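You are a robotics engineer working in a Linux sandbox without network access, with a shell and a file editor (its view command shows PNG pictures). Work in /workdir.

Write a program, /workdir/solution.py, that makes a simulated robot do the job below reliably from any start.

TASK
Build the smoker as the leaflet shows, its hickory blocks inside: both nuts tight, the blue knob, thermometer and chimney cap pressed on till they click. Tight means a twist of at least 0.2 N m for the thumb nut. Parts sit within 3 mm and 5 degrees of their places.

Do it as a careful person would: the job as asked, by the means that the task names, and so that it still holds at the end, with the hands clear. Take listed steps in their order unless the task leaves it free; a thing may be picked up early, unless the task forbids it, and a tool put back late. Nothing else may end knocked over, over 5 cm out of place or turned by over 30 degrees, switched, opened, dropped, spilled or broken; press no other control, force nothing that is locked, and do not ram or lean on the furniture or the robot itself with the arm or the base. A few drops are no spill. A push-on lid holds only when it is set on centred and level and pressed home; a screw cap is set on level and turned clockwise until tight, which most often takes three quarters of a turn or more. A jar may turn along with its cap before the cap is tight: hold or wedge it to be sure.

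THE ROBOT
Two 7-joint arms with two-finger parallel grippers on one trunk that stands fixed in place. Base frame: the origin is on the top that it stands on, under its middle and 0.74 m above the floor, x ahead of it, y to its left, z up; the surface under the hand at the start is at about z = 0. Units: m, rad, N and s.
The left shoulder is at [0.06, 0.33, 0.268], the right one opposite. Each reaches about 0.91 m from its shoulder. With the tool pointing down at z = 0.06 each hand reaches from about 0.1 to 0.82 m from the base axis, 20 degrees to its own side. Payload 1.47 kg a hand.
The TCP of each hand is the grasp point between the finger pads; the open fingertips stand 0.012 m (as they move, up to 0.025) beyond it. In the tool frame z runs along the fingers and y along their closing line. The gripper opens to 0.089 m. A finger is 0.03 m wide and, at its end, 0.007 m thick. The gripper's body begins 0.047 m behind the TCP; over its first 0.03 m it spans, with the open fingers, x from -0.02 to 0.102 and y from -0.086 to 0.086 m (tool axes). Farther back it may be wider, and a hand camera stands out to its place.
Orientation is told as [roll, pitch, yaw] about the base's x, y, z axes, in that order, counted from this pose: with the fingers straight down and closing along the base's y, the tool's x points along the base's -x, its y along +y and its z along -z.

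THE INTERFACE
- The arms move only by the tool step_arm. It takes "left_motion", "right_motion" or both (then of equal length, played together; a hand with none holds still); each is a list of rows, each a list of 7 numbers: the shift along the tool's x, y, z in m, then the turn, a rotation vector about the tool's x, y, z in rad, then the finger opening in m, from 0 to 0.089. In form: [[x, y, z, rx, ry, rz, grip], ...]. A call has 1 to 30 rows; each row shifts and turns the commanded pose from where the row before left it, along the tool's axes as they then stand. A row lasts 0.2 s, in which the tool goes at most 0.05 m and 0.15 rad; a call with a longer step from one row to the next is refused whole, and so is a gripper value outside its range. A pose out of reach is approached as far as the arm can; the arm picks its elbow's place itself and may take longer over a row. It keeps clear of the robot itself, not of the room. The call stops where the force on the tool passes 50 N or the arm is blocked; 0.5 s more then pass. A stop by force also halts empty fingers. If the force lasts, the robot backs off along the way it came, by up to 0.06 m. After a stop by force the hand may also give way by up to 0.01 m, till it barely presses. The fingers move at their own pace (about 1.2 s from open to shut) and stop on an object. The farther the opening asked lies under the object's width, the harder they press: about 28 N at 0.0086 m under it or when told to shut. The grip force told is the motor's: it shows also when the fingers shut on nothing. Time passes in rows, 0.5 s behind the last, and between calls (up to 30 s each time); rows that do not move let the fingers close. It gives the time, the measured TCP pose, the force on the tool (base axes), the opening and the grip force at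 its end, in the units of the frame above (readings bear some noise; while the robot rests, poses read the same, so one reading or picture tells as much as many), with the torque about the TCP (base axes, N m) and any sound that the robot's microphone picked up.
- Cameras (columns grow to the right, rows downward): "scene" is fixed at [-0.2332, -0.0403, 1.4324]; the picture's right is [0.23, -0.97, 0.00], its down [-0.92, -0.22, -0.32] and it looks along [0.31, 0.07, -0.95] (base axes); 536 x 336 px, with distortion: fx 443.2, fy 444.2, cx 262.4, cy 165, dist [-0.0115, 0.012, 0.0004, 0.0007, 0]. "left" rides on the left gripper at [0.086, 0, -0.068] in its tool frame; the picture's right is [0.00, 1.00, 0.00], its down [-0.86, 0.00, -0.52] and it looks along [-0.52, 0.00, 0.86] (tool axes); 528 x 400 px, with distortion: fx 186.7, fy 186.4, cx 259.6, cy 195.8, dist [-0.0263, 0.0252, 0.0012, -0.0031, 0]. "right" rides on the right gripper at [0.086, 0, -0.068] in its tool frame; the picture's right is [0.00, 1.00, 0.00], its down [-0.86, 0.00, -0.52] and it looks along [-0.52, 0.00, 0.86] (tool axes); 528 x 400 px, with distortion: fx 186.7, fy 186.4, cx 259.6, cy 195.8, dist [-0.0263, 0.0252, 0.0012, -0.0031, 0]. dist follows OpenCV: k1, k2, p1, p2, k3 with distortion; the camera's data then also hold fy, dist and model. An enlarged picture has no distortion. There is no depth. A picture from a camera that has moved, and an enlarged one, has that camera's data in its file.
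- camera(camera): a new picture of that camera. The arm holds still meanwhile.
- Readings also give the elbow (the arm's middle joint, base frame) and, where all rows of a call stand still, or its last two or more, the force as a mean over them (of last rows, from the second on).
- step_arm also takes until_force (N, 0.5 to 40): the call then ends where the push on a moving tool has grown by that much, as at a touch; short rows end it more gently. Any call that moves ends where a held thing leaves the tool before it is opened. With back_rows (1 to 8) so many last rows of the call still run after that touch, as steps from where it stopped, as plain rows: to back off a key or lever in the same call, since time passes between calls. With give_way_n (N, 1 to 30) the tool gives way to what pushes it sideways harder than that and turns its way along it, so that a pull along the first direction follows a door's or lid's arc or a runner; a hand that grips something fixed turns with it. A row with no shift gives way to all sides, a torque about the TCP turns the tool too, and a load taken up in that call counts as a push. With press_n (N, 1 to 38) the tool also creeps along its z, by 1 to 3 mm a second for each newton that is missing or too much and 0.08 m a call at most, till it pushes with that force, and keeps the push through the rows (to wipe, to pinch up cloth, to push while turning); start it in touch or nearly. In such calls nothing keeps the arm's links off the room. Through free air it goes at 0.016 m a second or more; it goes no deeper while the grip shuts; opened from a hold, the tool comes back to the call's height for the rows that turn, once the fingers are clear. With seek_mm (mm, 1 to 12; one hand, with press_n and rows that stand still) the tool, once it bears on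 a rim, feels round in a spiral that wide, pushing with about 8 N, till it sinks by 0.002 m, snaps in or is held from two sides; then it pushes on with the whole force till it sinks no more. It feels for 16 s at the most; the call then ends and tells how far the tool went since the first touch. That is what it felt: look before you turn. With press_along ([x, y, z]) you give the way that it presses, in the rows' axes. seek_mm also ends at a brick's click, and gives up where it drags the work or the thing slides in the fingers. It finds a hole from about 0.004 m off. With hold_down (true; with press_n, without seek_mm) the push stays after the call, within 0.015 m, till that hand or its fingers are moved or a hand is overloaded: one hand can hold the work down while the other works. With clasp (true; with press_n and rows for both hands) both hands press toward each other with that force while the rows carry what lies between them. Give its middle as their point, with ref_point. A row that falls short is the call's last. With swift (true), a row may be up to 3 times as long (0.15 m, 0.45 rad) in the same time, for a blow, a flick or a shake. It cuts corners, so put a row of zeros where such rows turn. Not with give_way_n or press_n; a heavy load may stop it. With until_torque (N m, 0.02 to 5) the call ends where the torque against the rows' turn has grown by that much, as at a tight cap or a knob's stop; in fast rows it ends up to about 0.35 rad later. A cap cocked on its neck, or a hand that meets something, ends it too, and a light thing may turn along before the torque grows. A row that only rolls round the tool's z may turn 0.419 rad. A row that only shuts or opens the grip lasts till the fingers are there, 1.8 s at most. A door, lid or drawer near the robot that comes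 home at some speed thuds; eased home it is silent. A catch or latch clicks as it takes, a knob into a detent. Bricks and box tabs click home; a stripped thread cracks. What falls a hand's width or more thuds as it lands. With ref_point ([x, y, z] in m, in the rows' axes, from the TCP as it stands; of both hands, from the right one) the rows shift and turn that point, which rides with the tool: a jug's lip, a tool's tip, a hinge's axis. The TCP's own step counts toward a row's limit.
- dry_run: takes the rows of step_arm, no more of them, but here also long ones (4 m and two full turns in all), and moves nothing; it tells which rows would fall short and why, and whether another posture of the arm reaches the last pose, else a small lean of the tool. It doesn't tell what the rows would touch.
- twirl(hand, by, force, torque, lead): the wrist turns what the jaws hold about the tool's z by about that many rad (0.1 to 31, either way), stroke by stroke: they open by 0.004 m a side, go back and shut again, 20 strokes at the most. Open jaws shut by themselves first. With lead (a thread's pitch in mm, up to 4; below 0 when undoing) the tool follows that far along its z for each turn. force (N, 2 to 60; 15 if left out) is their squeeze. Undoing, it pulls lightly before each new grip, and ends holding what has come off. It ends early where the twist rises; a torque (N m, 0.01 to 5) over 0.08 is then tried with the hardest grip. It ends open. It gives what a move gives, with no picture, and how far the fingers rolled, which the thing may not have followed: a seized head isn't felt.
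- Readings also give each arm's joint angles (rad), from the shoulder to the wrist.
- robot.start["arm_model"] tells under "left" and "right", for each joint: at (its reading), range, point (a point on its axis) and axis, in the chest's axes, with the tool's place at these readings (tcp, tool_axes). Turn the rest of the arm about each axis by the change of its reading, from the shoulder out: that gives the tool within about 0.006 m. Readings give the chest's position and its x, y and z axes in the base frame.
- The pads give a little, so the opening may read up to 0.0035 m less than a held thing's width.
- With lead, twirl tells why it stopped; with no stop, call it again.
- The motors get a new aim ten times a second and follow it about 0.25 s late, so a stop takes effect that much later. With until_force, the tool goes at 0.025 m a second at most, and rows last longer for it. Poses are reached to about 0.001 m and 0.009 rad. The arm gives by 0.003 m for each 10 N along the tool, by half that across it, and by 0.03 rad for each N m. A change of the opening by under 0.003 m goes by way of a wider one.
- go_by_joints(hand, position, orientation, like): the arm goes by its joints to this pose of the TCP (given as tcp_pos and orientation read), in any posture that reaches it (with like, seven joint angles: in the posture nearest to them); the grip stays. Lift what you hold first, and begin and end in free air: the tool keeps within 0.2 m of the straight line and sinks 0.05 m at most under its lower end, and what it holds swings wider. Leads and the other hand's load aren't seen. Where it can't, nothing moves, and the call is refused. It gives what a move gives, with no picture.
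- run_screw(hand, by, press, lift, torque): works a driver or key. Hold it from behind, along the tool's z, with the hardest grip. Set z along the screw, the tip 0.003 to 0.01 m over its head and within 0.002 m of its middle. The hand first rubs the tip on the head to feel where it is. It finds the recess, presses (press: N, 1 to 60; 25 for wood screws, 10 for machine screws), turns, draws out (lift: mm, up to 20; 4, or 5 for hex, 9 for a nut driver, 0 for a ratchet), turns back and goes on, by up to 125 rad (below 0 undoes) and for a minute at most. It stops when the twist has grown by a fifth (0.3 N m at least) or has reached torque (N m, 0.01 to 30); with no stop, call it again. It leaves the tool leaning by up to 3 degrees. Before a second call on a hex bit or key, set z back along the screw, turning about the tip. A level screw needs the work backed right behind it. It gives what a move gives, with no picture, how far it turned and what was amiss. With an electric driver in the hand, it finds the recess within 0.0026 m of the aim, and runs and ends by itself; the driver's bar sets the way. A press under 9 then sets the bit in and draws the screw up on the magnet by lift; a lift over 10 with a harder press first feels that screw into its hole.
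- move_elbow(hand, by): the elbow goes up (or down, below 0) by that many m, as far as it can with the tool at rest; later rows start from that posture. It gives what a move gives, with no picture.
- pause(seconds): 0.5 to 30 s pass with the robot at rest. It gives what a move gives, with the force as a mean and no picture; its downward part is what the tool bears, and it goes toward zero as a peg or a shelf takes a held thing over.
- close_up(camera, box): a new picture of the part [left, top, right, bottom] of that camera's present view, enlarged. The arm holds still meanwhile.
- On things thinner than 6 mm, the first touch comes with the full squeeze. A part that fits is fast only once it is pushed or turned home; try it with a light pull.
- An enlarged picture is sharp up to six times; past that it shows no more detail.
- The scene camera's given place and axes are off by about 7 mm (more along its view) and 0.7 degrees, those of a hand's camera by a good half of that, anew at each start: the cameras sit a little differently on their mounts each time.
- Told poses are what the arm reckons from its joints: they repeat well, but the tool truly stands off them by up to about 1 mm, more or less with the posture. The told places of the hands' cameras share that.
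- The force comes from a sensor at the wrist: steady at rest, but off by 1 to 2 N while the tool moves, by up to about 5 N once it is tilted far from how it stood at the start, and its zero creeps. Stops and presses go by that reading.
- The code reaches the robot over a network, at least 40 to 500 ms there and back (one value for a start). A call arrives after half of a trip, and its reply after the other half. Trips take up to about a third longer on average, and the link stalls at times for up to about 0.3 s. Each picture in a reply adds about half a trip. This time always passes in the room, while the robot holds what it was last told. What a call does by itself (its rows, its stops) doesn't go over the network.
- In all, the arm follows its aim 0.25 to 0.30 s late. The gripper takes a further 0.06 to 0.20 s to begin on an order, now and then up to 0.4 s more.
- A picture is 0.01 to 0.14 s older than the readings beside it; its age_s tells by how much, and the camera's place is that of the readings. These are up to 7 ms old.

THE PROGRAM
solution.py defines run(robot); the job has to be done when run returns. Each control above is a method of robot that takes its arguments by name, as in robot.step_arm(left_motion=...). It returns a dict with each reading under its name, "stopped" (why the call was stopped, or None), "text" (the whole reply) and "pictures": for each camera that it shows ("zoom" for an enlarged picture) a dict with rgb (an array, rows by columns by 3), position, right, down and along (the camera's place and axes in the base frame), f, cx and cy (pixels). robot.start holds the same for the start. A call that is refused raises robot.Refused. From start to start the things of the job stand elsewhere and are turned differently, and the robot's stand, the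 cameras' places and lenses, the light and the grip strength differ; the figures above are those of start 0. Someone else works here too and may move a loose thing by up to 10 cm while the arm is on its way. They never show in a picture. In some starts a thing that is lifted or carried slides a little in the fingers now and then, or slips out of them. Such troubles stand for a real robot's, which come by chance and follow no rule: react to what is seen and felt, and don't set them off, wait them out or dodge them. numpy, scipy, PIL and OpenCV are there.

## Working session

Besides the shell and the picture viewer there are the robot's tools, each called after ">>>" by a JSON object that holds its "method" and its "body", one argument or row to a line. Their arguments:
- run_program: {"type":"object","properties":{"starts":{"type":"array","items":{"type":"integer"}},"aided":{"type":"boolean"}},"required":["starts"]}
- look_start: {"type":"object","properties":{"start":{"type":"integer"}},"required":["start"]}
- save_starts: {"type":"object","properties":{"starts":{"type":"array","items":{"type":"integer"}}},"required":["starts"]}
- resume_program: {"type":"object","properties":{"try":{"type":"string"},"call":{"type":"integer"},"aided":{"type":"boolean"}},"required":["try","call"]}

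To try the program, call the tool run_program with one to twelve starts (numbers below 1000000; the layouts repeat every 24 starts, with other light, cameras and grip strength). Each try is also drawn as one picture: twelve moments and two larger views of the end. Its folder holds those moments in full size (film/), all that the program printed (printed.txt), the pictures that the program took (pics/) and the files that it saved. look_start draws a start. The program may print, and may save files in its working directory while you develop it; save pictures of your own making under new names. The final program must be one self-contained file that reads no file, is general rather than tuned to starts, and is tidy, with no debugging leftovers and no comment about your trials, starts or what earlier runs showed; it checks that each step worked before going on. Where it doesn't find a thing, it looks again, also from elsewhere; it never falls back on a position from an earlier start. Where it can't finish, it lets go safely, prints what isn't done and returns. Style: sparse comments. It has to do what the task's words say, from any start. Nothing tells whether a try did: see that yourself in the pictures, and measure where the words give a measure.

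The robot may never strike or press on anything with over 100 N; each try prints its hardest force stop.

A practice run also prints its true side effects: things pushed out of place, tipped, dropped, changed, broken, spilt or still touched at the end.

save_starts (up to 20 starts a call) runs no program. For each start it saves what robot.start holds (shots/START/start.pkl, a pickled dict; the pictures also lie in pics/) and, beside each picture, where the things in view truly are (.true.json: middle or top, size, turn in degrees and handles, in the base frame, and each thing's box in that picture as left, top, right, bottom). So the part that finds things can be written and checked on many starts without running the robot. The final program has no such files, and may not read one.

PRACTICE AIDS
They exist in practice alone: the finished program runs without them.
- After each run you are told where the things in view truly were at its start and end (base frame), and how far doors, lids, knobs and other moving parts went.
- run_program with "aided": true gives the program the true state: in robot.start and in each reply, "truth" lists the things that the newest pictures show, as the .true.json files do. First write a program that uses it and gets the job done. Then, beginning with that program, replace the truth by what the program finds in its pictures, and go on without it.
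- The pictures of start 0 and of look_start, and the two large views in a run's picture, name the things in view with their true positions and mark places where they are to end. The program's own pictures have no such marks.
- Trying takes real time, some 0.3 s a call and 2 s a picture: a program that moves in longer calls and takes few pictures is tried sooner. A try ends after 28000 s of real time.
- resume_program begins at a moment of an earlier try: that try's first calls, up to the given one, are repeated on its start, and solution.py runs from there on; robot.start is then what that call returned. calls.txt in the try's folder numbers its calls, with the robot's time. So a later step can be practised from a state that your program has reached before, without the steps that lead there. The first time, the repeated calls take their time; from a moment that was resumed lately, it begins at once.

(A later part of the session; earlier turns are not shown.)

>>> {"method": "run_program", "body": {
  "starts": [65,66,67,68,69,70,71,72,73,74,75,76]
}}

```text
start 65: the program ran to its end; ended at 397 s after 204 calls; force stops 0; side effects: none; picture: runs/021_start65/film.png
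truly, at the start (base frame, m): smoker firebox middle [0.218, -0.021, 0.024], turned -87.0 degrees; wood pan middle [0.38, -0.115, 0.009], turned -90.0 degrees; hickory block middle [0.309, -0.186, 0.014], turned -25.0 degrees; hickory block middle [0.09, -0.224, 0.014], turned -39.0 degrees; hickory block middle [0.306, 0.14, 0.014], turned -88.0 degrees; hickory block middle [0.445, 0.034, 0.014], turned 168.0 degrees; smoker body middle [0.439, -0.329, 0.035], turned 153.0 degrees; drip pan middle [0.452, -0.13, 0.015], turned -90.0 degrees; half grate middle [0.467, 0.333, 0.012], turned 95.0 degrees; half grate middle [0.42, 0.2, 0.012], turned -107.0 degrees; smoker lid middle [0.252, 0.275, 0.033], turned -87.0 degrees; handle spacer middle [0.055, 0.15, 0.01], turned -138.0 degrees; handle spacer middle [0.195, -0.164, 0.01], turned 15.0 degrees; wooden handle bar middle [0.258, -0.295, 0.006], turned 173.0 degrees; chimney pipe middle [0.082, 0.206, 0.028], turned 101.0 degrees; thumb nut middle [0.413, 0.105, 0.008], turned -134.0 degrees
truly, at the end (base frame, m): smoker firebox middle [0.218, -0.021, 0.024], turned -87.0 degrees; wood pan middle [0.239, -0.02, 0.023], turned -87.0 degrees; hickory block middle [0.298, -0.181, 0.014], turned -25.0 degrees; hickory block middle [0.09, -0.224, 0.014], turned -39.0 degrees; hickory block middle [0.237, 0.027, 0.032], turned -87.0 degrees; hickory block middle [0.445, 0.034, 0.014], turned 168.0 degrees; smoker body middle [0.439, -0.329, 0.035], turned 153.0 degrees; drip pan middle [0.452, -0.13, 0.015], turned -90.0 degrees; half grate middle [0.467, 0.333, 0.012], turned 95.0 degrees; half grate middle [0.42, 0.2, 0.012], turned -107.0 degrees; smoker lid middle [0.252, 0.275, 0.033], turned -87.0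 degrees; handle spacer middle [0.055, 0.15, 0.01], turned -138.0 degrees; handle spacer middle [0.195, -0.164, 0.01], turned 15.0 degrees; wooden handle bar middle [0.258, -0.295, 0.006], turned 173.0 degrees; chimney pipe middle [0.082, 0.206, 0.028], turned 101.0 degrees; thumb nut middle [0.413, 0.105, 0.008], turned -134.0 degrees
the block does not go into its place
a pose is out of reach
a pose is out of reach
a pose is out of reach
a pose is out of reach
a pose is out of reach
Stopped: no hand can get at the block. Not fitted: block, block, block, body, drip pan, grate, grate, lid, spacer, spacer, bar, nut, nut, thermometer, pipe, cap.

start 66: the program ran to its end; ended at 464 s after 291 calls; force stops 1, the hardest at 55 N; side effects: none; picture: runs/021_start66/film.png
truly, at the start (base frame, m): smoker firebox middle [0.288, 0.425, 0.024], turned -90.0 degrees; wood pan middle [0.429, 0.31, 0.009], turned -76.0 degrees; hickory block middle [0.068, 0.436, 0.014], turned 148.0 degrees; hickory block middle [0.279, 0.203, 0.014], turned 129.0 degrees; hickory block middle [0.53, 0.17, 0.014], turned -21.0 degrees; hickory block middle [0.153, 0.303, 0.014], turned 167.0 degrees; smoker body middle [0.411, 0.12, 0.035], turned -94.0 degrees; drip pan middle [0.513, 0.325, 0.015], turned -90.0 degrees; half grate middle [0.455, 0.767, 0.012], turned -114.0 degrees; half grate middle [0.414, 0.649, 0.012], turned -86.0 degrees; smoker lid middle [0.272, 0.673, 0.033], turned -91.0 degrees; handle spacer middle [0.228, 0.557, 0.01], turned 171.0 degrees; handle spacer middle [0.438, 0.548, 0.01], turned -160.0 degrees; wooden handle bar middle [0.279, 0.064, 0.006], turned 146.0 degrees; chimney pipe middle [0.528, 0.6, 0.028], turned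 12.0 degrees; thumb nut middle [0.506, 0.529, 0.008], turned 173.0 degrees
truly, at the end (base frame, m): smoker firebox middle [0.288, 0.425, 0.024], turned -90.0 degrees; wood pan middle [0.309, 0.427, 0.023], turned 90.0 degrees; hickory block middle [0.309, 0.381, 0.032], turned -90.0 degrees; hickory block middle [0.308, 0.441, 0.032], turned 90.0 degrees; hickory block middle [0.309, 0.411, 0.032], turned -90.0 degrees; hickory block middle [0.31, 0.471, 0.032], turned 87.0 degrees; smoker body middle [0.144, 0.552, 0.059], turned 102.0 degrees; drip pan middle [0.513, 0.325, 0.015], turned -90.0 degrees; half grate middle [0.455, 0.767, 0.012], turned -114.0 degrees; half grate middle [0.414, 0.649, 0.012], turned -86.0 degrees; smoker lid middle [0.278, 0.676, 0.033], turned -89.0 degrees; handle spacer middle [0.228, 0.557, 0.01], turned 171.0 degrees; handle spacer middle [0.438, 0.548, 0.01], turned -160.0 degrees; wooden handle bar middle [0.279, 0.064, 0.006], turned 146.0 degrees; chimney pipe middle [0.528, 0.6, 0.028], turned 12.0 degrees; thumb nut middle [0.506, 0.529, 0.008], turned 173.0 degrees
the body is not where it was
the body slipped out of the fingers
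Stopped: no body was found. Not fitted: body, drip pan, grate, grate, lid, spacer, spacer, bar, nut, nut, thermometer, pipe, cap.

start 67: the program ran to its end; ended at 1084 s after 454 calls; force stops 0; side effects: none; picture: runs/021_start67/film.png
truly, at the start (base frame, m): smoker firebox middle [0.299, 0.033, 0.024], turned -89.0 degrees; wood pan middle [0.439, -0.025, 0.009], turned 92.0 degrees; hickory block middle [0.297, -0.149, 0.014], turned -44.0 degrees; hickory block middle [0.229, -0.108, 0.014], turned -67.0 degrees; hickory block middle [0.113, -0.113, 0.014], turned -80.0 degrees; hickory block middle [0.107, 0.07, 0.014], turned -173.0 degrees; smoker body middle [0.528, -0.276, 0.035], turned 147.0 degrees; drip pan middle [0.525, -0.075, 0.015], turned -89.0 degrees; half grate middle [0.46, 0.365, 0.012], turned 94.0 degrees; half grate middle [0.458, 0.204, 0.012], turned 54.0 degrees; smoker lid middle [0.268, 0.332, 0.033], turned -98.0 degrees; handle spacer middle [0.082, 0.123, 0.01], turned 157.0 degrees; handle spacer middle [0.083, 0.218, 0.01], turned -161.0 degrees; wooden handle bar middle [0.302, -0.248, 0.006], turned 9.0 degrees; chimney pipe middle [0.283, 0.164, 0.028], turned 84.0 degrees; thumb nut middle [0.145, -0.032, 0.008], turned 27.0 degrees
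truly, at the end (base frame, m): smoker firebox middle [0.299, 0.033, 0.024], turned -89.0 degrees; wood pan middle [0.321, 0.032, 0.023], turned 91.0 degrees; smoker body middle [0.32, 0.033, 0.075], turned 91.0 degrees; drip pan middle [0.318, 0.032, 0.073], turned -89.0 degrees; half grate middle [0.32, -0.009, 0.102], turned 91.0 degrees; half grate middle [0.319, 0.075, 0.102], turned 91.0 degrees; smoker lid middle [0.319, 0.033, 0.136], turned -89.0 degrees; handle spacer middle [0.319, 0.068, 0.132], turned -140.0 degrees; handle spacer middle [0.32, -0.002, 0.132], turned -126.0 degrees; wooden handle bar middle [0.319, 0.034, 0.148], turned -89.0 degrees; chimney pipe middle [0.356, -0.03, 0.15], turned -3.0 degrees; thumb nut middle [0.32, -0.002, 0.161], turned -3.0 degrees; thumb nut middle [0.319, 0.068, 0.161], turned -164.0 degrees; chimney cap middle [0.356, -0.03, 0.185], turned 158.0 degrees; dial thermometer middle [0.282, 0.092, 0.132], turned -110.0 degrees; air knob middle [0.233, 0.033, 0.03], turned 131.0 degrees
The smoker is built.

start 68: the program ran to its end; ended at 1066 s after 461 calls; force stops 0; side effects: none; picture: runs/021_start68/film.png
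truly, at the start (base frame, m): smoker firebox middle [0.247, -0.012, 0.024], turned -97.0 degrees; wood pan middle [0.408, -0.114, 0.009], turned -93.0 degrees; hickory block middle [0.134, -0.176, 0.014], turned 6.0 degrees; hickory block middle [0.071, -0.123, 0.014], turned -78.0 degrees; hickory block middle [0.112, 0.005, 0.014], turned -166.0 degrees; hickory block middle [0.311, -0.233, 0.014], turned -47.0 degrees; smoker body middle [0.535, -0.338, 0.035], turned 174.0 degrees; drip pan middle [0.513, -0.125, 0.015], turned -90.0 degrees; half grate middle [0.411, 0.357, 0.012], turned 46.0 degrees; half grate middle [0.468, 0.225, 0.012], turned -77.0 degrees; smoker lid middle [0.27, 0.27, 0.033], turned -90.0 degrees; handle spacer middle [0.079, 0.103, 0.01], turned -9.0 degrees; handle spacer middle [0.147, 0.192, 0.01], turned 88.0 degrees; wooden handle bar middle [0.391, -0.26, 0.006], turned -68.0 degrees; chimney pipe middle [0.48, 0.131, 0.028], turned -122.0 degrees; thumb nut middle [0.487, 0.065, 0.008], turned -173.0 degrees
truly, at the end (base frame, m): smoker firebox middle [0.247, -0.012, 0.024], turned -97.0 degrees; smoker body middle [0.268, -0.014, 0.075], turned -97.0 degrees; drip pan middle [0.269, -0.015, 0.073], turned -97.0 degrees; half grate middle [0.263, -0.057, 0.102], turned 83.0 degrees; half grate middle [0.274, 0.027, 0.102], turned -97.0 degrees; smoker lid middle [0.268, -0.015, 0.136], turned -97.0 degrees; handle spacer middle [0.272, 0.02, 0.132], turned 29.0 degrees; handle spacer middle [0.263, -0.05, 0.132], turned 89.0 degrees; wooden handle bar middle [0.268, -0.015, 0.148], turned -97.0 degrees; chimney pipe middle [0.296, -0.083, 0.15], turned -145.0 degrees; thumb nut middle [0.263, -0.049, 0.161], turned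 -172.0 degrees; thumb nut middle [0.272, 0.02, 0.161], turned 171.0 degrees; chimney cap middle [0.296, -0.083, 0.185], turned -90.0 degrees; dial thermometer middle [0.239, 0.049, 0.132], turned -156.0 degrees; air knob middle [0.182, -0.003, 0.03], turned -148.0 degrees; white twine spool middle [0.38, 0.472, 0.02], turned -90.0 degrees
The smoker is built.

start 69: the program ran to its end; ended at 421 s after 297 calls; force stops 0; side effects: none; picture: runs/021_start69/film.png
truly, at the start (base frame, m): smoker firebox middle [0.294, 0.34, 0.024], turned -92.0 degrees; wood pan middle [0.426, 0.232, 0.009], turned -89.0 degrees; hickory block middle [0.264, -0.02, 0.014], turned 24.0 degrees; hickory block middle [0.299, 0.099, 0.014], turned -117.0 degrees; hickory block middle [0.556, 0.048, 0.014], turned -57.0 degrees; hickory block middle [0.302, 0.179, 0.014], turned 78.0 degrees; smoker body middle [0.445, 0.038, 0.035], turned -86.0 degrees; drip pan middle [0.513, 0.225, 0.015], turned -90.0 degrees; half grate middle [0.423, 0.711, 0.012], turned -124.0 degrees; half grate middle [0.431, 0.553, 0.012], turned -97.0 degrees; smoker lid middle [0.175, 0.602, 0.033], turned 163.0 degrees; handle spacer middle [0.157, 0.249, 0.01], turned 111.0 degrees; handle spacer middle [0.537, 0.429, 0.01], turned 159.0 degrees; wooden handle bar middle [0.068, 0.099, 0.006], turned -125.0 degrees; chimney pipe middle [0.16, 0.456, 0.028], turned 103.0 degrees; thumb nut middle [0.228, 0.469, 0.008], turned -76.0 degrees
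truly, at the end (base frame, m): smoker firebox middle [0.294, 0.34, 0.024], turned -92.0 degrees; wood pan middle [0.316, 0.339, 0.023], turned -92.0 degrees; hickory block middle [0.315, 0.323, 0.032], turned -93.0 degrees; hickory block middle [0.317, 0.353, 0.032], turned -92.0 degrees; hickory block middle [0.313, 0.295, 0.032], turned -92.0 degrees; hickory block middle [0.318, 0.384, 0.032], turned 87.0 degrees; smoker body middle [0.436, 0.037, 0.035], turned -87.0 degrees; drip pan middle [0.513, 0.225, 0.015], turned -90.0 degrees; half grate middle [0.423, 0.711, 0.012], turned -124.0 degrees; half grate middle [0.431, 0.553, 0.012], turned -97.0 degrees; smoker lid middle [0.175, 0.602, 0.033], turned 163.0 degrees; handle spacer middle [0.157, 0.249, 0.01], turned 111.0 degrees; handle spacer middle [0.537, 0.429, 0.01], turned 159.0 degrees; wooden handle bar middle [0.068, 0.099, 0.006], turned -125.0 degrees; chimney pipe middle [0.16, 0.456, 0.028], turned 103.0 degrees; thumb nut middle [0.228, 0.469, 0.008], turned -76.0 degrees
the body does not go into its place
a pose is out of reach
a pose is out of reach
a pose is out of reach
a pose is out of reach
a pose is out of reach
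a pose is out of reach
a pose is out of reach
Stopped: the body could not be fitted. Not fitted: body, drip pan, grate, grate, lid, spacer, spacer, bar, nut, nut, thermometer, pipe, cap.

start 70: the program ran to its end; ended at 1085 s after 476 calls; force stops 0; side effects: none; picture: runs/021_start70/film.png
truly, at the start (base frame, m): smoker firebox middle [0.286, 0.017, 0.024], turned -93.0 degrees; wood pan middle [0.425, -0.082, 0.009], turned -92.0 degrees; hickory block middle [0.13, -0.017, 0.014], turned 139.0 degrees; hickory block middle [0.299, -0.141, 0.014], turned 159.0 degrees; hickory block middle [0.1, -0.187, 0.014], turned -129.0 degrees; hickory block middle [0.33, 0.18, 0.014], turned -3.0 degrees; smoker body middle [0.431, -0.274, 0.035], turned -78.0 degrees; drip pan middle [0.513, -0.075, 0.015], turned -90.0 degrees; half grate middle [0.459, 0.412, 0.012], turned 169.0 degrees; half grate middle [0.455, 0.253, 0.012], turned 48.0 degrees; smoker lid middle [0.262, 0.325, 0.033], turned -90.0 degrees; handle spacer middle [0.261, 0.177, 0.01], turned 160.0 degrees; handle spacer middle [0.091, 0.18, 0.01], turned 35.0 degrees; wooden handle bar middle [0.191, -0.217, 0.006], turned 22.0 degrees; chimney pipe middle [0.444, 0.126, 0.028], turned 41.0 degrees; thumb nut middle [0.16, 0.046, 0.008], turned -152.0 degrees
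truly, at the end (base frame, m): smoker firebox middle [0.286, 0.017, 0.024], turned -93.0 degrees; wood pan middle [0.307, 0.016, 0.023], turned -93.0 degrees; hickory block middle [0.311, 0.06, 0.032], turned -93.0 degrees; smoker body middle [0.308, 0.016, 0.075], turned -93.0 degrees; drip pan middle [0.308, 0.015, 0.073], turned -93.0 degrees; half grate middle [0.306, -0.027, 0.102], turned -93.0 degrees; half grate middle [0.311, 0.058, 0.102], turned 87.0 degrees; smoker lid middle [0.307, 0.016, 0.136], turned -93.0 degrees; handle spacer middle [0.309, 0.051, 0.132], turned 170.0 degrees; handle spacer middle [0.306, -0.019, 0.132], turned 65.0 degrees; wooden handle bar middle [0.308, 0.015, 0.148], turned 87.0 degrees; chimney pipe middle [0.34, -0.051, 0.15], turned 25.0 degrees; thumb nut middle [0.309, 0.051, 0.161], turned -162.0 degrees; thumb nut middle [0.306, -0.019, 0.161], turned -74.0 degrees; chimney cap middle [0.34, -0.051, 0.185], turned -119.0 degrees; dial thermometer middle [0.274, 0.077, 0.132], turned -14.0 degrees
the fingers missed the block
The smoker is built.

start 71: the program ran to its end; ended at 1186 s after 536 calls; force stops 0; side effects: none; picture: runs/021_start71/film.png
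truly, at the start (base frame, m): smoker firebox middle [0.238, 0.175, 0.024], turned -90.0 degrees; wood pan middle [0.38, 0.08, 0.009], turned -92.0 degrees; hickory block middle [0.278, 0.353, 0.014], turned 51.0 degrees; hickory block middle [0.495, -0.094, 0.014], turned 63.0 degrees; hickory block middle [0.23, 0.036, 0.014], turned 154.0 degrees; hickory block middle [0.131, 0.015, 0.014], turned 56.0 degrees; smoker body middle [0.316, -0.118, 0.035], turned 104.0 degrees; drip pan middle [0.465, 0.059, 0.015], turned -87.0 degrees; half grate middle [0.255, 0.505, 0.012], turned -2.0 degrees; half grate middle [0.375, 0.4, 0.012], turned -90.0 degrees; smoker lid middle [0.057, 0.485, 0.033], turned 13.0 degrees; handle spacer middle [0.376, 0.283, 0.01], turned 14.0 degrees; handle spacer middle [0.419, 0.493, 0.01], turned 87.0 degrees; wooden handle bar middle [0.079, -0.166, 0.006], turned 155.0 degrees; chimney pipe middle [0.365, 0.218, 0.028], turned -48.0 degrees; thumb nut middle [0.367, 0.505, 0.008], turned 90.0 degrees
truly, at the end (base frame, m): smoker firebox middle [0.238, 0.175, 0.024], turned -90.0 degrees; wood pan middle [0.261, 0.176, 0.023], turned -90.0 degrees; hickory block middle [0.261, 0.191, 0.032], turned -90.0 degrees; smoker body middle [0.26, 0.176, 0.075], turned 90.0 degrees; drip pan middle [0.261, 0.176, 0.073], turned -90.0 degrees; half grate middle [0.261, 0.134, 0.102], turned -90.0 degrees; half grate middle [0.261, 0.218, 0.102], turned -90.0 degrees; smoker lid middle [0.26, 0.177, 0.136], turned -90.0 degrees; handle spacer middle [0.259, 0.211, 0.132], turned -97.0 degrees; handle spacer middle [0.26, 0.141, 0.132], turned 23.0 degrees; wooden handle bar middle [0.259, 0.176, 0.148], turned -90.0 degrees; chimney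 pipe middle [0.296, 0.113, 0.15], turned -93.0 degrees; thumb nut middle [0.26, 0.142, 0.161], turned -49.0 degrees; thumb nut middle [0.26, 0.212, 0.161], turned 11.0 degrees; chimney cap middle [0.296, 0.113, 0.185], turned 93.0 degrees; dial thermometer middle [0.224, 0.237, 0.133], turned -106.0 degrees
the left arm found no way
The smoker is built.

start 72: the program ran to its end; ended at 1340 s after 524 calls; force stops 0; side effects: none; picture: runs/021_start72/film.png
truly, at the start (base frame, m): smoker firebox middle [0.288, 0.025, 0.024], turned -90.0 degrees; wood pan middle [0.419, -0.105, 0.009], turned -94.0 degrees; hickory block middle [0.281, 0.172, 0.014], turned 176.0 degrees; hickory block middle [0.24, -0.163, 0.014], turned -173.0 degrees; hickory block middle [0.086, -0.135, 0.014], turned 155.0 degrees; hickory block middle [0.468, 0.096, 0.014], turned -44.0 degrees; smoker body middle [0.355, -0.289, 0.035], turned 12.0 degrees; drip pan middle [0.513, -0.075, 0.015], turned -90.0 degrees; half grate middle [0.437, 0.366, 0.012], turned -178.0 degrees; half grate middle [0.463, 0.228, 0.012], turned -38.0 degrees; smoker lid middle [0.282, 0.332, 0.033], turned -97.0 degrees; handle spacer middle [0.083, 0.226, 0.01], turned 60.0 degrees; wooden handle bar middle [0.623, -0.21, 0.006], turned 131.0 degrees; chimney pipe middle [0.419, 0.013, 0.028], turned -25.0 degrees; thumb nut middle [0.544, 0.339, 0.008], turned -179.0 degrees; thumb nut middle [0.556, 0.398, 0.008], turned -68.0 degrees
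truly, at the end (base frame, m): smoker firebox middle [0.288, 0.025, 0.024], turned -90.0 degrees; hickory block middle [0.31, 0.069, 0.032], turned -90.0 degrees; hickory block middle [0.311, 0.038, 0.032], turned -90.0 degrees; smoker body middle [0.31, 0.026, 0.075], turned -90.0 degrees; drip pan middle [0.311, 0.026, 0.073], turned -90.0 degrees; half grate middle [0.311, -0.016, 0.102], turned -90.0 degrees; half grate middle [0.31, 0.069, 0.102], turned -90.0 degrees; smoker lid middle [0.31, 0.026, 0.136], turned -89.0 degrees; handle spacer middle [0.31, -0.008, 0.132], turned 71.0 degrees; handle spacer middle [0.309, 0.061, 0.132], turned 174.0 degrees; wooden handle bar middle [0.31, 0.026, 0.148], turned -90.0 degrees; chimney pipe middle [0.346, -0.037, 0.15], turned -53.0 degrees; thumb nut middle [0.31, 0.061, 0.161], turned 72.0 degrees; thumb nut middle [0.31, -0.009, 0.161], turned -131.0 degrees; chimney cap middle [0.346, -0.037, 0.185], turned -123.0 degrees; dial thermometer middle [0.273, 0.086, 0.132], turned -100.0 degrees
the pipe slipped out of the fingers
The smoker is built.

start 73: the program ran to its end; ended at 473 s after 289 calls; force stops 0; side effects: none; picture: runs/021_start73/film.png
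truly, at the start (base frame, m): smoker firebox middle [0.238, 0.175, 0.024], turned -90.0 degrees; wood pan middle [0.379, 0.098, 0.009], turned -85.0 degrees; hickory block middle [0.116, -0.053, 0.014], turned 71.0 degrees; hickory block middle [0.112, 0.016, 0.014], turned -24.0 degrees; hickory block middle [0.283, 0.008, 0.014], turned -90.0 degrees; hickory block middle [0.098, 0.157, 0.014], turned -158.0 degrees; smoker body middle [0.406, -0.136, 0.035], turned -157.0 degrees; drip pan middle [0.463, 0.083, 0.015], turned -95.0 degrees; half grate middle [0.391, 0.573, 0.012], turned 166.0 degrees; half grate middle [0.428, 0.413, 0.012], turned -84.0 degrees; smoker lid middle [0.22, 0.47, 0.033], turned -90.0 degrees; handle spacer middle [0.004, 0.227, 0.01], turned -38.0 degrees; handle spacer middle [0.309, 0.542, 0.01], turned -62.0 degrees; wooden handle bar middle [0.243, -0.138, 0.006], turned -82.0 degrees; thumb nut middle [0.312, 0.315, 0.008], turned 2.0 degrees; thumb nut middle [0.435, 0.218, 0.008], turned 55.0 degrees
truly, at the end (base frame, m): smoker firebox middle [0.238, 0.175, 0.024], turned -90.0 degrees; wood pan middle [0.259, 0.174, 0.023], turned -90.0 degrees; hickory block middle [0.256, 0.128, 0.032], turned -90.0 degrees; hickory block middle [0.257, 0.158, 0.032], turned 90.0 degrees; hickory block middle [0.257, 0.188, 0.032], turned 91.0 degrees; hickory block middle [0.257, 0.219, 0.032], turned -90.0 degrees; smoker body middle [0.305, 0.175, 0.104], turned -90.0 degrees; drip pan middle [0.463, 0.083, 0.015], turned -95.0 degrees; half grate middle [0.391, 0.573, 0.012], turned 166.0 degrees; half grate middle [0.428, 0.413, 0.012], turned -84.0 degrees; smoker lid middle [0.22, 0.47, 0.033], turned -90.0 degrees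; handle spacer middle [0.004, 0.227, 0.01], turned -38.0 degrees; handle spacer middle [0.309, 0.542, 0.01], turned -62.0 degrees; wooden handle bar middle [0.243, -0.138, 0.006], turned -82.0 degrees; chimney pipe middle [0.072, 0.421, 0.028], turned -111.0 degrees; thumb nut middle [0.312, 0.315, 0.008], turned 2.0 degrees
the body does not go into its place
a pose is out of reach
Stopped: no body was found. Not fitted: body, drip pan, grate, grate, lid, spacer, spacer, bar, nut, nut, thermometer, pipe, cap.

start 74: the program ran to its end; ended at 1027 s after 473 calls; force stops 0; side effects: none; picture: runs/021_start74/film.png
truly, at the start (base frame, m): smoker firebox middle [0.276, 0.104, 0.024], turned -91.0 degrees; wood pan middle [0.411, 0.046, 0.009], turned -88.0 degrees; hickory block middle [0.124, -0.187, 0.014], turned -140.0 degrees; hickory block middle [0.3, -0.222, 0.014], turned -145.0 degrees; hickory block middle [0.339, -0.111, 0.014], turned -169.0 degrees; hickory block middle [0.319, -0.028, 0.014], turned -77.0 degrees; smoker body middle [0.49, -0.196, 0.035], turned -169.0 degrees; drip pan middle [0.513, 0.024, 0.015], turned -85.0 degrees; half grate middle [0.446, 0.463, 0.012], turned -95.0 degrees; half grate middle [0.489, 0.355, 0.012], turned 93.0 degrees; smoker lid middle [0.249, 0.411, 0.033], turned -83.0 degrees; handle spacer middle [0.259, -0.039, 0.01], turned -87.0 degrees; handle spacer middle [0.374, 0.227, 0.01], turned 145.0 degrees; chimney pipe middle [0.43, 0.209, 0.028], turned -32.0 degrees; thumb nut middle [0.453, 0.149, 0.008], turned 121.0 degrees; thumb nut middle [0.009, 0.221, 0.008], turned 145.0 degrees
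truly, at the end (base frame, m): smoker firebox middle [0.276, 0.104, 0.024], turned -91.0 degrees; wood pan middle [0.298, 0.103, 0.023], turned -91.0 degrees; hickory block middle [0.299, 0.148, 0.032], turned -92.0 degrees; smoker body middle [0.298, 0.104, 0.075], turned -91.0 degrees; drip pan middle [0.299, 0.105, 0.073], turned -91.0 degrees; half grate middle [0.298, 0.062, 0.102], turned -91.0 degrees; half grate middle [0.3, 0.146, 0.102], turned 89.0 degrees; smoker lid middle [0.298, 0.104, 0.136], turned -91.0 degrees; handle spacer middle [0.297, 0.069, 0.132], turned -38.0 degrees; handle spacer middle [0.298, 0.139, 0.132], turned 84.0 degrees; wooden handle bar middle [0.298, 0.104, 0.148], turned 90.0 degrees; chimney pipe middle [0.332, 0.039, 0.15], turned -81.0 degrees; thumb nut middle [0.298, 0.139, 0.161], turned 117.0 degrees; thumb nut middle [0.297, 0.069, 0.161], turned 114.0 degrees; chimney cap middle [0.332, 0.039, 0.185], turned 158.0 degrees; dial thermometer middle [0.262, 0.164, 0.132], turned 39.0 degrees
the pipe is not where it was
The smoker is built.

start 75: the program ran to its end; ended at 1145 s after 486 calls; force stops 1, the hardest at 57 N; side effects: none; picture: runs/021_start75/film.png
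truly, at the start (base frame, m): smoker firebox middle [0.226, -0.027, 0.024], turned -91.0 degrees; wood pan middle [0.376, -0.091, 0.009], turned -87.0 degrees; hickory block middle [0.329, -0.218, 0.014], turned 0.0 degrees; hickory block middle [0.184, -0.403, 0.014], turned 89.0 degrees; hickory block middle [0.266, -0.15, 0.014], turned -89.0 degrees; hickory block middle [0.213, -0.308, 0.014], turned 88.0 degrees; smoker body middle [0.418, -0.33, 0.035], turned -172.0 degrees; drip pan middle [0.462, -0.069, 0.015], turned -81.0 degrees; half grate middle [0.378, 0.288, 0.012], turned -93.0 degrees; half grate middle [0.425, 0.16, 0.012], turned -93.0 degrees; smoker lid middle [0.234, 0.278, 0.033], turned -87.0 degrees; handle spacer middle [0.508, 0.291, 0.01], turned -21.0 degrees; handle spacer middle [0.115, 0.222, 0.01], turned -101.0 degrees; wooden handle bar middle [0.008, -0.136, 0.006], turned 51.0 degrees; chimney pipe middle [0.059, 0.132, 0.028], turned 41.0 degrees; thumb nut middle [0.369, 0.077, 0.008], turned -52.0 degrees
truly, at the end (base frame, m): smoker firebox middle [0.226, -0.027, 0.024], turned -91.0 degrees; wood pan middle [0.248, -0.028, 0.023], turned -91.0 degrees; smoker body middle [0.248, -0.027, 0.075], turned 89.0 degrees; drip pan middle [0.249, -0.028, 0.073], turned -91.0 degrees; half grate middle [0.248, -0.069, 0.102], turned -90.0 degrees; half grate middle [0.249, 0.016, 0.102], turned -91.0 degrees; smoker lid middle [0.248, -0.027, 0.136], turned -90.0 degrees; handle spacer middle [0.249, -0.062, 0.132], turned -73.0 degrees; handle spacer middle [0.249, 0.008, 0.132], turned -173.0 degrees; wooden handle bar middle [0.248, -0.028, 0.148], turned 90.0 degrees; chimney pipe middle [0.284, -0.09, 0.15], turned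 87.0 degrees; thumb nut middle [0.249, 0.008, 0.161], turned -51.0 degrees; thumb nut middle [0.248, -0.062, 0.161], turned -121.0 degrees; chimney cap middle [0.284, -0.09, 0.185], turned -99.0 degrees; dial thermometer middle [0.213, 0.033, 0.132], turned -127.0 degrees; air knob middle [0.16, -0.026, 0.03], turned 166.0 degrees
the left arm was stopped: stopped in row 1 (left hand): the force on the tool passed its limit at 57 N (the readings are from after the stop); the commanded pose is now the measured one
the left arm was stopped: it fell short
The smoker is built.

start 76: the program ran to its end; ended at 1035 s after 475 calls; force stops 0; side effects: none; picture: runs/021_start76/film.png
truly, at the start (base frame, m): smoker firebox middle [0.288, 0.125, 0.024], turned -90.0 degrees; wood pan middle [0.426, 0.02, 0.009], turned -95.0 degrees; hickory block middle [0.267, -0.089, 0.014], turned -60.0 degrees; hickory block middle [0.12, 0.163, 0.014], turned 13.0 degrees; hickory block middle [0.602, -0.059, 0.014], turned -11.0 degrees; hickory block middle [0.155, 0.05, 0.014], turned 151.0 degrees; smoker body middle [0.427, -0.167, 0.035], turned -82.0 degrees; drip pan middle [0.508, 0.035, 0.015], turned -93.0 degrees; half grate middle [0.464, 0.455, 0.012], turned -86.0 degrees; half grate middle [0.422, 0.351, 0.012], turned -89.0 degrees; smoker lid middle [0.281, 0.359, 0.033], turned -90.0 degrees; handle spacer middle [0.134, 0.238, 0.01], turned -119.0 degrees; handle spacer middle [0.179, 0.369, 0.01], turned 43.0 degrees; wooden handle bar middle [0.155, -0.218, 0.006], turned -7.0 degrees; chimney pipe middle [0.531, 0.346, 0.028], turned 21.0 degrees; thumb nut middle [0.441, 0.141, 0.008], turned 149.0 degrees
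truly, at the end (base frame, m): smoker firebox middle [0.288, 0.125, 0.024], turned -90.0 degrees; wood pan middle [0.311, 0.124, 0.023], turned -90.0 degrees; hickory block middle [0.311, 0.077, 0.032], turned -90.0 degrees; smoker body middle [0.309, 0.126, 0.075], turned -90.0 degrees; drip pan middle [0.31, 0.126, 0.073], turned -90.0 degrees; half grate middle [0.309, 0.084, 0.102], turned -90.0 degrees; half grate middle [0.311, 0.168, 0.102], turned -90.0 degrees; smoker lid middle [0.309, 0.125, 0.136], turned -90.0 degrees; handle spacer middle [0.309, 0.16, 0.132], turned -51.0 degrees; handle spacer middle [0.31, 0.09, 0.132], turned -21.0 degrees; wooden handle bar middle [0.309, 0.125, 0.148], turned -89.0 degrees; chimney pipe middle [0.345, 0.061, 0.15], turned -65.0 degrees; thumb nut middle [0.309, 0.16, 0.161], turned 65.0 degrees; thumb nut middle [0.31, 0.09, 0.161], turned 175.0 degrees; chimney cap middle [0.345, 0.061, 0.185], turned 94.0 degrees; dial thermometer middle [0.273, 0.185, 0.132], turned -18.0 degrees
the right arm was stopped: stopped in row 1 (right hand): the force on the tool changed by as much as was asked; the commanded pose now lies on the row's line, as far along as the tool got
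The smoker is built.
```

```bash
cd /workdir; python3 dev/sum.py 021 | cut -c1-900
```

```text
021_start65 GAVE UP no hand can get at the block | b2: t10 s(5.9,5.2,-0) t-0 NS t29 ? SLID(12,634) t31 s(-6.2,-0.3,24) t22 s(-0.3,0.3,16) t16 ? SLID(0,-155) t12 s(-1.3,-0.0,11) t12 !the block does not go into its place! t8 !a pose is out of reach! route_room_-0.385_6.357_ !a pose is out of reach! RELAY !a pose is out of reach! route_room_-0.369_4.659_ !a pose is out of reach! RELAY !a pose is out of reach!
021_start66 GAVE UP no body was found | b1: t10 s(2.4,1.1,-0) t-0 | b2: t10 s(2.2,1.4,-0) t-0 | b3: RELAY t0 t0 | body: !the body is not where it was! ? SLID(0,536) t27 s(0.0,-0.1,22) t21 s(-0.2,0.6,20) t19 ? s(-0.2,0.3,16) ? SLID(-15,373) t14 ? s(-1.5,1.8,13) t13 !the body slipped out of the fingers!
021_start67 BUILT | sp2: t46 s(2.3,1.0,0) t0 | bar: t12 s(1.9,0.1,-2) t-1 | n1: t13 s(-1.7,1.2,6) t6 w14.992 w14.992 w7.191T | n2: t13 s(1.0,0.3,7) t7 recentre_[_1.5__0.1_-0.5 w14.992 w14.992 w8.046T | therm: t6 p8:5 p16:-0* | cap: t2 p8:1*
021_start68 BUILT | body: ? t2 | g2: ? t-0 | lid: ? t-0 ? | n1: RELAY t-0 t8 w14.992 w14.992 w8.063T | n2: t8 w14.992 w14.992 w7.679T | therm: t6 p8:6 p16:-0* | cap: t2 p8:2*
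021_start69 GAVE UP the body could not be fitted | b4: ? SLID(-2,-8) t-1 | body: t1 ? t8 ? s(0.9,-4.0,8) t8 t8 s(0.0,-1.1,8) t9 t9 s(-0.6,-1.4,9) t10 !the body does not go into its place! t10 !a pose is out of reach! !a pose is out of reach! !a pose is out of reach! !a pose is out of reach! !a pose is out of reach! !a pose is out of reach! !a pose is out of reach!
021_start70 BUILT | knob: t0 p8:0* | b1: !the fingers missed the block! t-0 | lid: t-1 ? SLID(1,-5) | sp2: t45 s(0.2,1.2,0) t0 | n1: RELAY t0 t8 w14.992 w14.992 w8.378T | n2: t8 w14.992 w14.992 w8.046T | therm: t5 p8:5 p16:1* | cap: t2 p8:1*
021_start71 BUILT | knob: route_room_0.258_0.723_2 route_room_0.384_0.527_2 !the left arm found no way! route_room_0.396_0.636_2 t0 route_room_0.207_1.013_2 t0* | body: t0 ? t8 s(-0.9,3.8,6) t6 ? t8 s(-0.3,2.3,3) t3 | g1: t-0 ? SLID(1,-3) | g2: t-0 ? | lid: t-1 ? SLID(1,-4) | sp1: t32 s(1.4,2.3,-0) t-0 | bar: route_room_-1.401_28.458 route_room_-1.698_50.128 t1 | n1: RELAY t-0 t8 w14.992 w14.992 w8.029T | n2: t14 s(0.5,-2.5,6) t7 w14.992 w14.992 w8.203T | therm: t6 p8:4 p16:0* | cap: t2 p8:2 p16:0*
021_start72 BUILT | body: t2 | g2: ? SLID(-5,9) t1 | lid: ? SLID(-3,30) t0 | n1: t13 s(0.5,-0.5,8) t8 w14.992 w14.992 w8.343T | n2: t8 w14.992 w14.992 w8.063T | therm: t5 p8:4 p16:1* | pipe: !the pipe slipped out of the fingers! t1 | cap: t2 p8:1*
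021_start73 GAVE UP no body was found | b3: ? SLID(-3,-32) t-0 | b4: ? SLID(-4,-33) t0 | body: ? SLID(-3,501) t25 ? s(0.8,-0.1,24) t25 ? t25 s(-0.9,0.0,25) t25 ? t25 s(0.2,-0.5,25) t25 ? SLID(-4,574) t41 ? s(0.5,0.1,36) t36 s(0.1,-1.3,36) t36 !the body does not go into its place!
021_start74 BUILT | body: t2 | g1: t0 ? SLID(1,3) | lid: ? SLID(-4,-9) t5 ? SLID(-5,4) | n1: t8 w14.992 w14.992 w8.412T | n2: RELAY route_room_-0.492_6.364_ route_room_-1.123_21.222 t-0 t8 w14.992 w14.992 w8.133T | therm: t6 p8:4 p16:1* | pipe: !the pipe is not where it was! t0 | cap: t2 p8:1*
021_start75 BUILT | g2: t20 s(-1.6,-0.6,-0) t-0 ? SLID(2,5) | lid: t-1 ? | sp1: !the left arm was stopped: stopped in row 1 (le! ? t46 s(3.2,-0.5,-0) t-0 | n1: t8 w14.992 w14.992 w7.924T | n2: t8 w14.992 w14.992 w7.941T | therm: !the left arm was stopped: it fell short! t0 t7 s(-1.1,0.9,2)* t1 | cap: t2 p8:1*
021_start76 BUILT | b2: t14 s(-0.8,2.0,0) t0 | b4: !the right arm was stopped: stopped in row 1 (r! t-0 | body: ? t2 ? | dpan: t-1 ? SLID(1,-18) | lid: t-1 ? SLID(1,-2) | sp1: t46 s(1.9,-0.2,-1) t-1 | sp2: t46 s(1.9,2.7,0) t0 | n1: t14 s(1.6,-0.5,8) t8 w14.992 w14.992 w8.482T NS | n2: t14 s(-0.8,-1.9,8) t8 w14.992 w14.992 w8.36T | therm: t6 p8:4 p16:0* | cap: t2 p8:1*
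```

```bash
cd /workdir; for s in 66 69 73; do echo == $s; dev/lg 021_start$s 6 7 140 | head -24; done; echo == 71; dev/lg 021_start71 6 7 140
```

```text
== 66
 STEP 6
 PLAN body [0.41, 0.12] left lean 0 w 0.003 direct 0.027 0.062
 fit038_smoker_firebox [-0.9 0.1 0. -0. 0. -5.8] sup 0.531 0.62 [ 309.7 425.4 -1571.2]
 fit039_measure_body [ 7.7 -7.5 0. -0. 0. -9.5] sup 0.346 col inf
 TROUBLE the body is not where it was [] [415.9 204.7 123.3]
 search body 1.26 drip pan 1.08 thermometer 1.25 bar 1.33 | rest | missing []
 PLAN body [0.421, 0.148] left lean 0 w 0.003 direct 0.057 0.252
 fit041_smoker_firebox [ 0.45 -0.47 -0. 0. 0. 1.44] sup 0.582 0.631 [ 309.2 424.9 -1569.7]
 fit042_measure_body [-0.44 0.56 0. -0. 0. 0.19] sup 0.616 col 0.142
 gripped 2.7 [ 0.4 -0.4 -0.2]
 fit043_load_body [ 0.3 0.2 1.1 -14.2 -6.1 4.3] sup 0.814 [0. 0.] y -84.695
 slide? 0.665 0.814 0.763 0.66
 SLID [ -0.3 15.3 0.1 535.8 -1.9 -4.2]
 fit044_load_body [ -0.3 15.3 0.1 535.8 -1.9 -4.2] sup 0.755 [ 0.11 -0.01] y -85.046
 fit045_smoker_firebox [-0.05 0.05 -0. -0. -0. 0.5 ] sup 0.406 0.447 [ 309.3 425. -1569.2]
 touch 5 [ 0.3 0.5 26.7 0.5 1.2 -1.6] [-0.1 -0.5 -3.5] [': F']
 fit046_load_body [-0.1 -0.5 -0.1 -0.6 -2.1 -1.1] sup 0.763 [-0. 0.] y -85.139
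 height 26.424 0.232
 seek [ 0. -0.1 21.5 0.9 0. -2.2] [ 0.2 -0.9 0.9] []
 touch 5 [-0.4 0.3 21.4 -1. 0.9 -1.5] [ 0.3 -0.1 -2.6] [': F']
 fit047_load_body [ 0.6 0.4 -0.7 5. -0.5 7.2] sup 0.774 [0.01 0. ] y -84.577
 height 20.375 0.522
 seek [-0.2 0.6 19.5 5. 0.3 7.7] [ 0.7 -1.3 1.2] []
 touch 5 [ 0.2 -0.1 18.8 -1. -1.7 -1. ] [ 0.4 0.1 -2.8] [': F']
== 69
 STEP 6
 PLAN body [0.444, 0.037] left lean 0 w 0.003 direct 0.057 0.039
 fit033_smoker_firebox [-0.54 0.41 0. 0. 0. 1.45] sup 0.593 0.696 [ 316.6 338.8 -1613. ]
 fit034_measure_body [ 0.5 -0.64 0. 0. 0. -1.78] sup 0.745 col 0.074
 gripped 2.7 [-1. 0.7 2.8]
 fit035_load_body [-0.1 -0.1 0.5 0.8 3.3 1.4] sup 0.801 [-0.01 -0.06] y 84.901
 fit036_load_body [-0.5 -0.5 0.1 -0.8 0.8 3.4] sup 0.709 [ 0.01 -0.09] y 85.355
 fit037_smoker_firebox [ 0.05 -0.12 0. 0. -0. -0.78] sup 0.569 0.649 [ 316.5 338.8 -1613.8]
 touch 5 [-0. -0.5 1. -2.1 7.1 -2.4] [ 0.2 0.2 -1.3] [': F']
 slide? 0.673 0.801 0.737 0.669
 fit038_load_body [ 0.9 -3.7 1.9 -25.8 -11.6 -3.1] sup 0.673 [ 0.02 -0.04] y 84.476
 height 3.117 2.81
 fit039_load_body [ 0.2 -0.7 0.1 -5. -4.2 -0.8] sup 0.768 [-0. 0.01] y 84.307
 fit040_smoker_firebox [-0.05 0.09 0. 0. -0. 0.55] sup 0.587 0.685 [ 316.6 338.8 -1613.2]
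 touch 5 [ 0.2 0.2 8.1 4.1 -0.6 -1.5] [ 0.1 0. -1.8] [': F']
 slide? 0.793 0.801 0.81 0.78
 fit041_load_body [ 0.6 -1.5 1.2 -5.6 -7.9 -0.1] sup 0.793 [0. 0.] y 83.738
 height 9.105 0.969
 seek [ 0.9 -4. 8.3 -11.9 -12.5 2.6] [ 4.4 2. -0.2] []
 touch 5 [ 0.1 -0.1 8.2 2. 2. -2. ] [ 2.8 -0.2 -2.1] [': F']
 fit042_load_body [-0.2 0.6 -0.5 5.8 2.6 -0. ] sup 0.793 [-0.02 -0.05] y 83.918
 height 7.676 0.846
 fit043_load_body [-0.4 -0. -0.3 -2.5 5.8 0. ] sup 0.749 [0. 0.] y 84.343
 fit044_smoker_firebox [ 0.3 -0.46 0. 0. -0. -0.55] sup 0.548 0.65 [ 316.1 338.5 -1613.8]
== 73
 STEP 6
 PLAN body [0.406, -0.136] left lean 0 w 0.003 direct 0.01 0.088
 fit033_smoker_firebox [-0.99 1.14 0. 0. 0. -1.13] sup 0.571 0.634 [ 260.3 175.6 -1571.8]
 fit034_measure_body [-1.37 0.68 0. -0. 0. 0.05] sup 0.778 col 0.121
 gripped 2.7 [ 0. -1. -0.5]
 fit035_load_body [-0.4 -0.4 0.5 -6.4 -2.7 5.1] sup 0.875 [ 0. -0.01] y -84.742
 slide? 0.61 0.875 0.82 0.61
 SLID [ 0. 14.7 -2.8 501.1 -0.7 -2.6]
 fit036_load_body [ 0. 14.7 -2.8 501.1 -0.7 -2.6] sup 0.831 [-0.07 -0.05] y -84.717
 fit037_smoker_firebox [ 0.03 0.09 0. 0. 0. -0.14] sup 0.573 0.605 [ 260.4 175.5 -1572. ]
 touch 5 [ 0.1 -0.1 24.7 2.7 1.4 0.4] [ 0.1 0.8 -3. ] [': F']
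 slide? 0.76 0.875 0.825 0.751
 fit038_load_body [ 0.5 -0.3 0.1 -4. -5.8 5.9] sup 0.76 [ 0.03 -0.01] y -84.347
 height 24.612 0.553
 seek [ 0.8 -0.1 24.3 -0.5 -4.1 6.1] [-0.1 -1. -0.8] []
 touch 5 [-0.4 -0.4 24.6 -3. 0.9 -0.5] [-0.2 0.8 -2.6] [': F']
 fit039_load_body [ 0.3 -0.1 -0.1 -0.5 -2.9 1.5] sup 0.779 [0.01 0. ] y -84.072
 height 24.26 0.785
 slide? 0.763 0.875 0.812 0.737
 fit040_load_body [ 0.35 0.23 -0.13 1.28 -0.17 0.2 ] sup 0.763 [-0.63 -0.02] y -83.791
 fit041_smoker_firebox [0.5 0.8 0. 0. 0. 5.4] sup 0.715 0.673 [ 261.1 175. -1566.5]
 touch 5 [ 0. -0.5 24.7 -2.6 0.2 2.2] [-0.5 -0.1 -3.4] [': F']
 fit042_load_body [-0.31 -0.14 -0.01 -1.17 -1.96 0.45] sup 0.798 [-0. -0.] y -84.102
 height 24.486 0.46
== 71
 STEP 6
 PLAN body [0.317, -0.119] right lean 0 w 0.003 direct 0.02 0.113
 fit036_smoker_firebox [-0.1 0.4 0. 0. -0. -2.2] sup 0.563 0.633 [ 261. 174.9 -1574.2]
 fit037_measure_body [-0.83 -0.06 -0. 0. 0. -0.3 ] sup 0.756 col 0.008
 gripped 2.9 [-1.2 -0.7 1.3]
 fit038_load_body [-0.9 -0.1 0.2 -2. -7.2 1. ] sup 0.782 [ 0. -0.] y -84.631
 fit039_load_body [-0.7 1.1 -0.5 8.7 7. -9. ] sup 0.692 [ 0.01 -0.02] y -85.281
 fit040_smoker_firebox [-0.16 -0.09 0. 0. -0. 0.8 ] sup 0.522 0.557 [ 260.9 175. -1573.4]
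 touch 5 [-0.5 0.1 0.2 1.7 4.8 -1.9] [-0.1 -0.2 -3.1] [': F']
 slide? 0.843 0.782 0.814 0.84
 fit041_load_body [ 0.7 2.2 1.7 12.5 -9.8 4.5] sup 0.843 [0. 0.01] y -84.626
 height 2.138 1.479
 fit042_load_body [ 0.2 1.1 0.4 7.3 -3.2 -0. ] sup 0.758 [-0. 0.01] y -84.464
 fit043_smoker_firebox [ 0.1 0.01 0. 0. -0. 0.02] sup 0.525 0.565 [ 260.9 174.9 -1573.4]
 touch 5 [-0.5 0.4 8. -1.5 -1. 2.5] [-0.1 -0.2 -3. ] [': F']
 fit044_load_body [-0.1 0.9 0.6 2.4 2.1 -0.5] sup 0.8 [-0. 0.] y -84.609
 height 8.523 0.287
 seek [-0.9 3.8 5.7 3.8 4.1 -0.1] [ 3.1 -0.9 0.8] []
 touch 5 [ 0.3 -0.1 5.7 -1. -1. 0. ] [ 1.7 -0.1 -1.9] [': F']
 slide? 0.823 0.782 0.844 0.81
 fit045_load_body [ 0. -2.2 -1. -20.6 -0. 0. ] sup 0.823 [ 0. -0.] y -84.594
 height 4.465 1.816
 fit046_load_body [-0.1 0.4 0.2 3.8 0.5 1.2] sup 0.785 [-0. -0.] y -84.691
 fit047_smoker_firebox [-0.3 0.1 -0. 0. -0. 2.4] sup 0.482 0.57 [ 261. 175.2 -1571. ]
 touch 5 [-1.1 0.1 7.5 3.1 1.7 -1.1] [ 0.1 -0.3 -3.1] [': F']
 fit048_load_body [ 0.07 0.84 0.78 1.25 -0.18 -0.63] sup 0.815 [-0. 0.] y -84.628
 height 8.524 0.592
 seek [-0.3 2.3 2.7 4.3 -2.5 -4.9] [ 1.7 -1.9 1.5] []
 touch 5 [0.2 0. 2.6 0. 0. 0. ] [ 1. 0.7 -2.5] [': F']
 fit049_load_body [ 0.05 0.28 -0.74 -1.37 -1.17 -1.88] sup 0.77 [0. 0.01] y -84.572
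 height 1.672 0.448
 fit050_measure_body [-0.4 -1.3 0. -0. 0. -3.4] sup 0.706 col 0.008
 STEP 7
```

```bash
cd /workdir; cat dev/sh.py; python3 dev/sh.py 0.8 3 runs/021_start73/fit03[5-8]*.jpg runs/021_start66/fit04[34]*.jpg
```

```text
import sys,glob,numpy as np,cv2
from PIL import Image
# sh.py scale cols patterns...
sc=float(sys.argv[1]); cols=int(sys.argv[2]); ims=[]
for pat in sys.argv[3:]:
    for f in sorted(glob.glob(pat)):
        im=cv2.resize(np.array(Image.open(f).convert('RGB')),(int(528*sc),int(400*sc)),interpolation=cv2.INTER_AREA)
        cv2.putText(im,f.split('start')[-1][:-4],(3,12),0,.4,(255,255,0)); ims.append(im)
ims+=[ims[0]*0]*(-len(ims)%cols)
Image.fromarray(np.vstack([np.hstack(ims[i:i+cols]) for i in range(0,len(ims),cols)])).save('/tmp/o.png')
```

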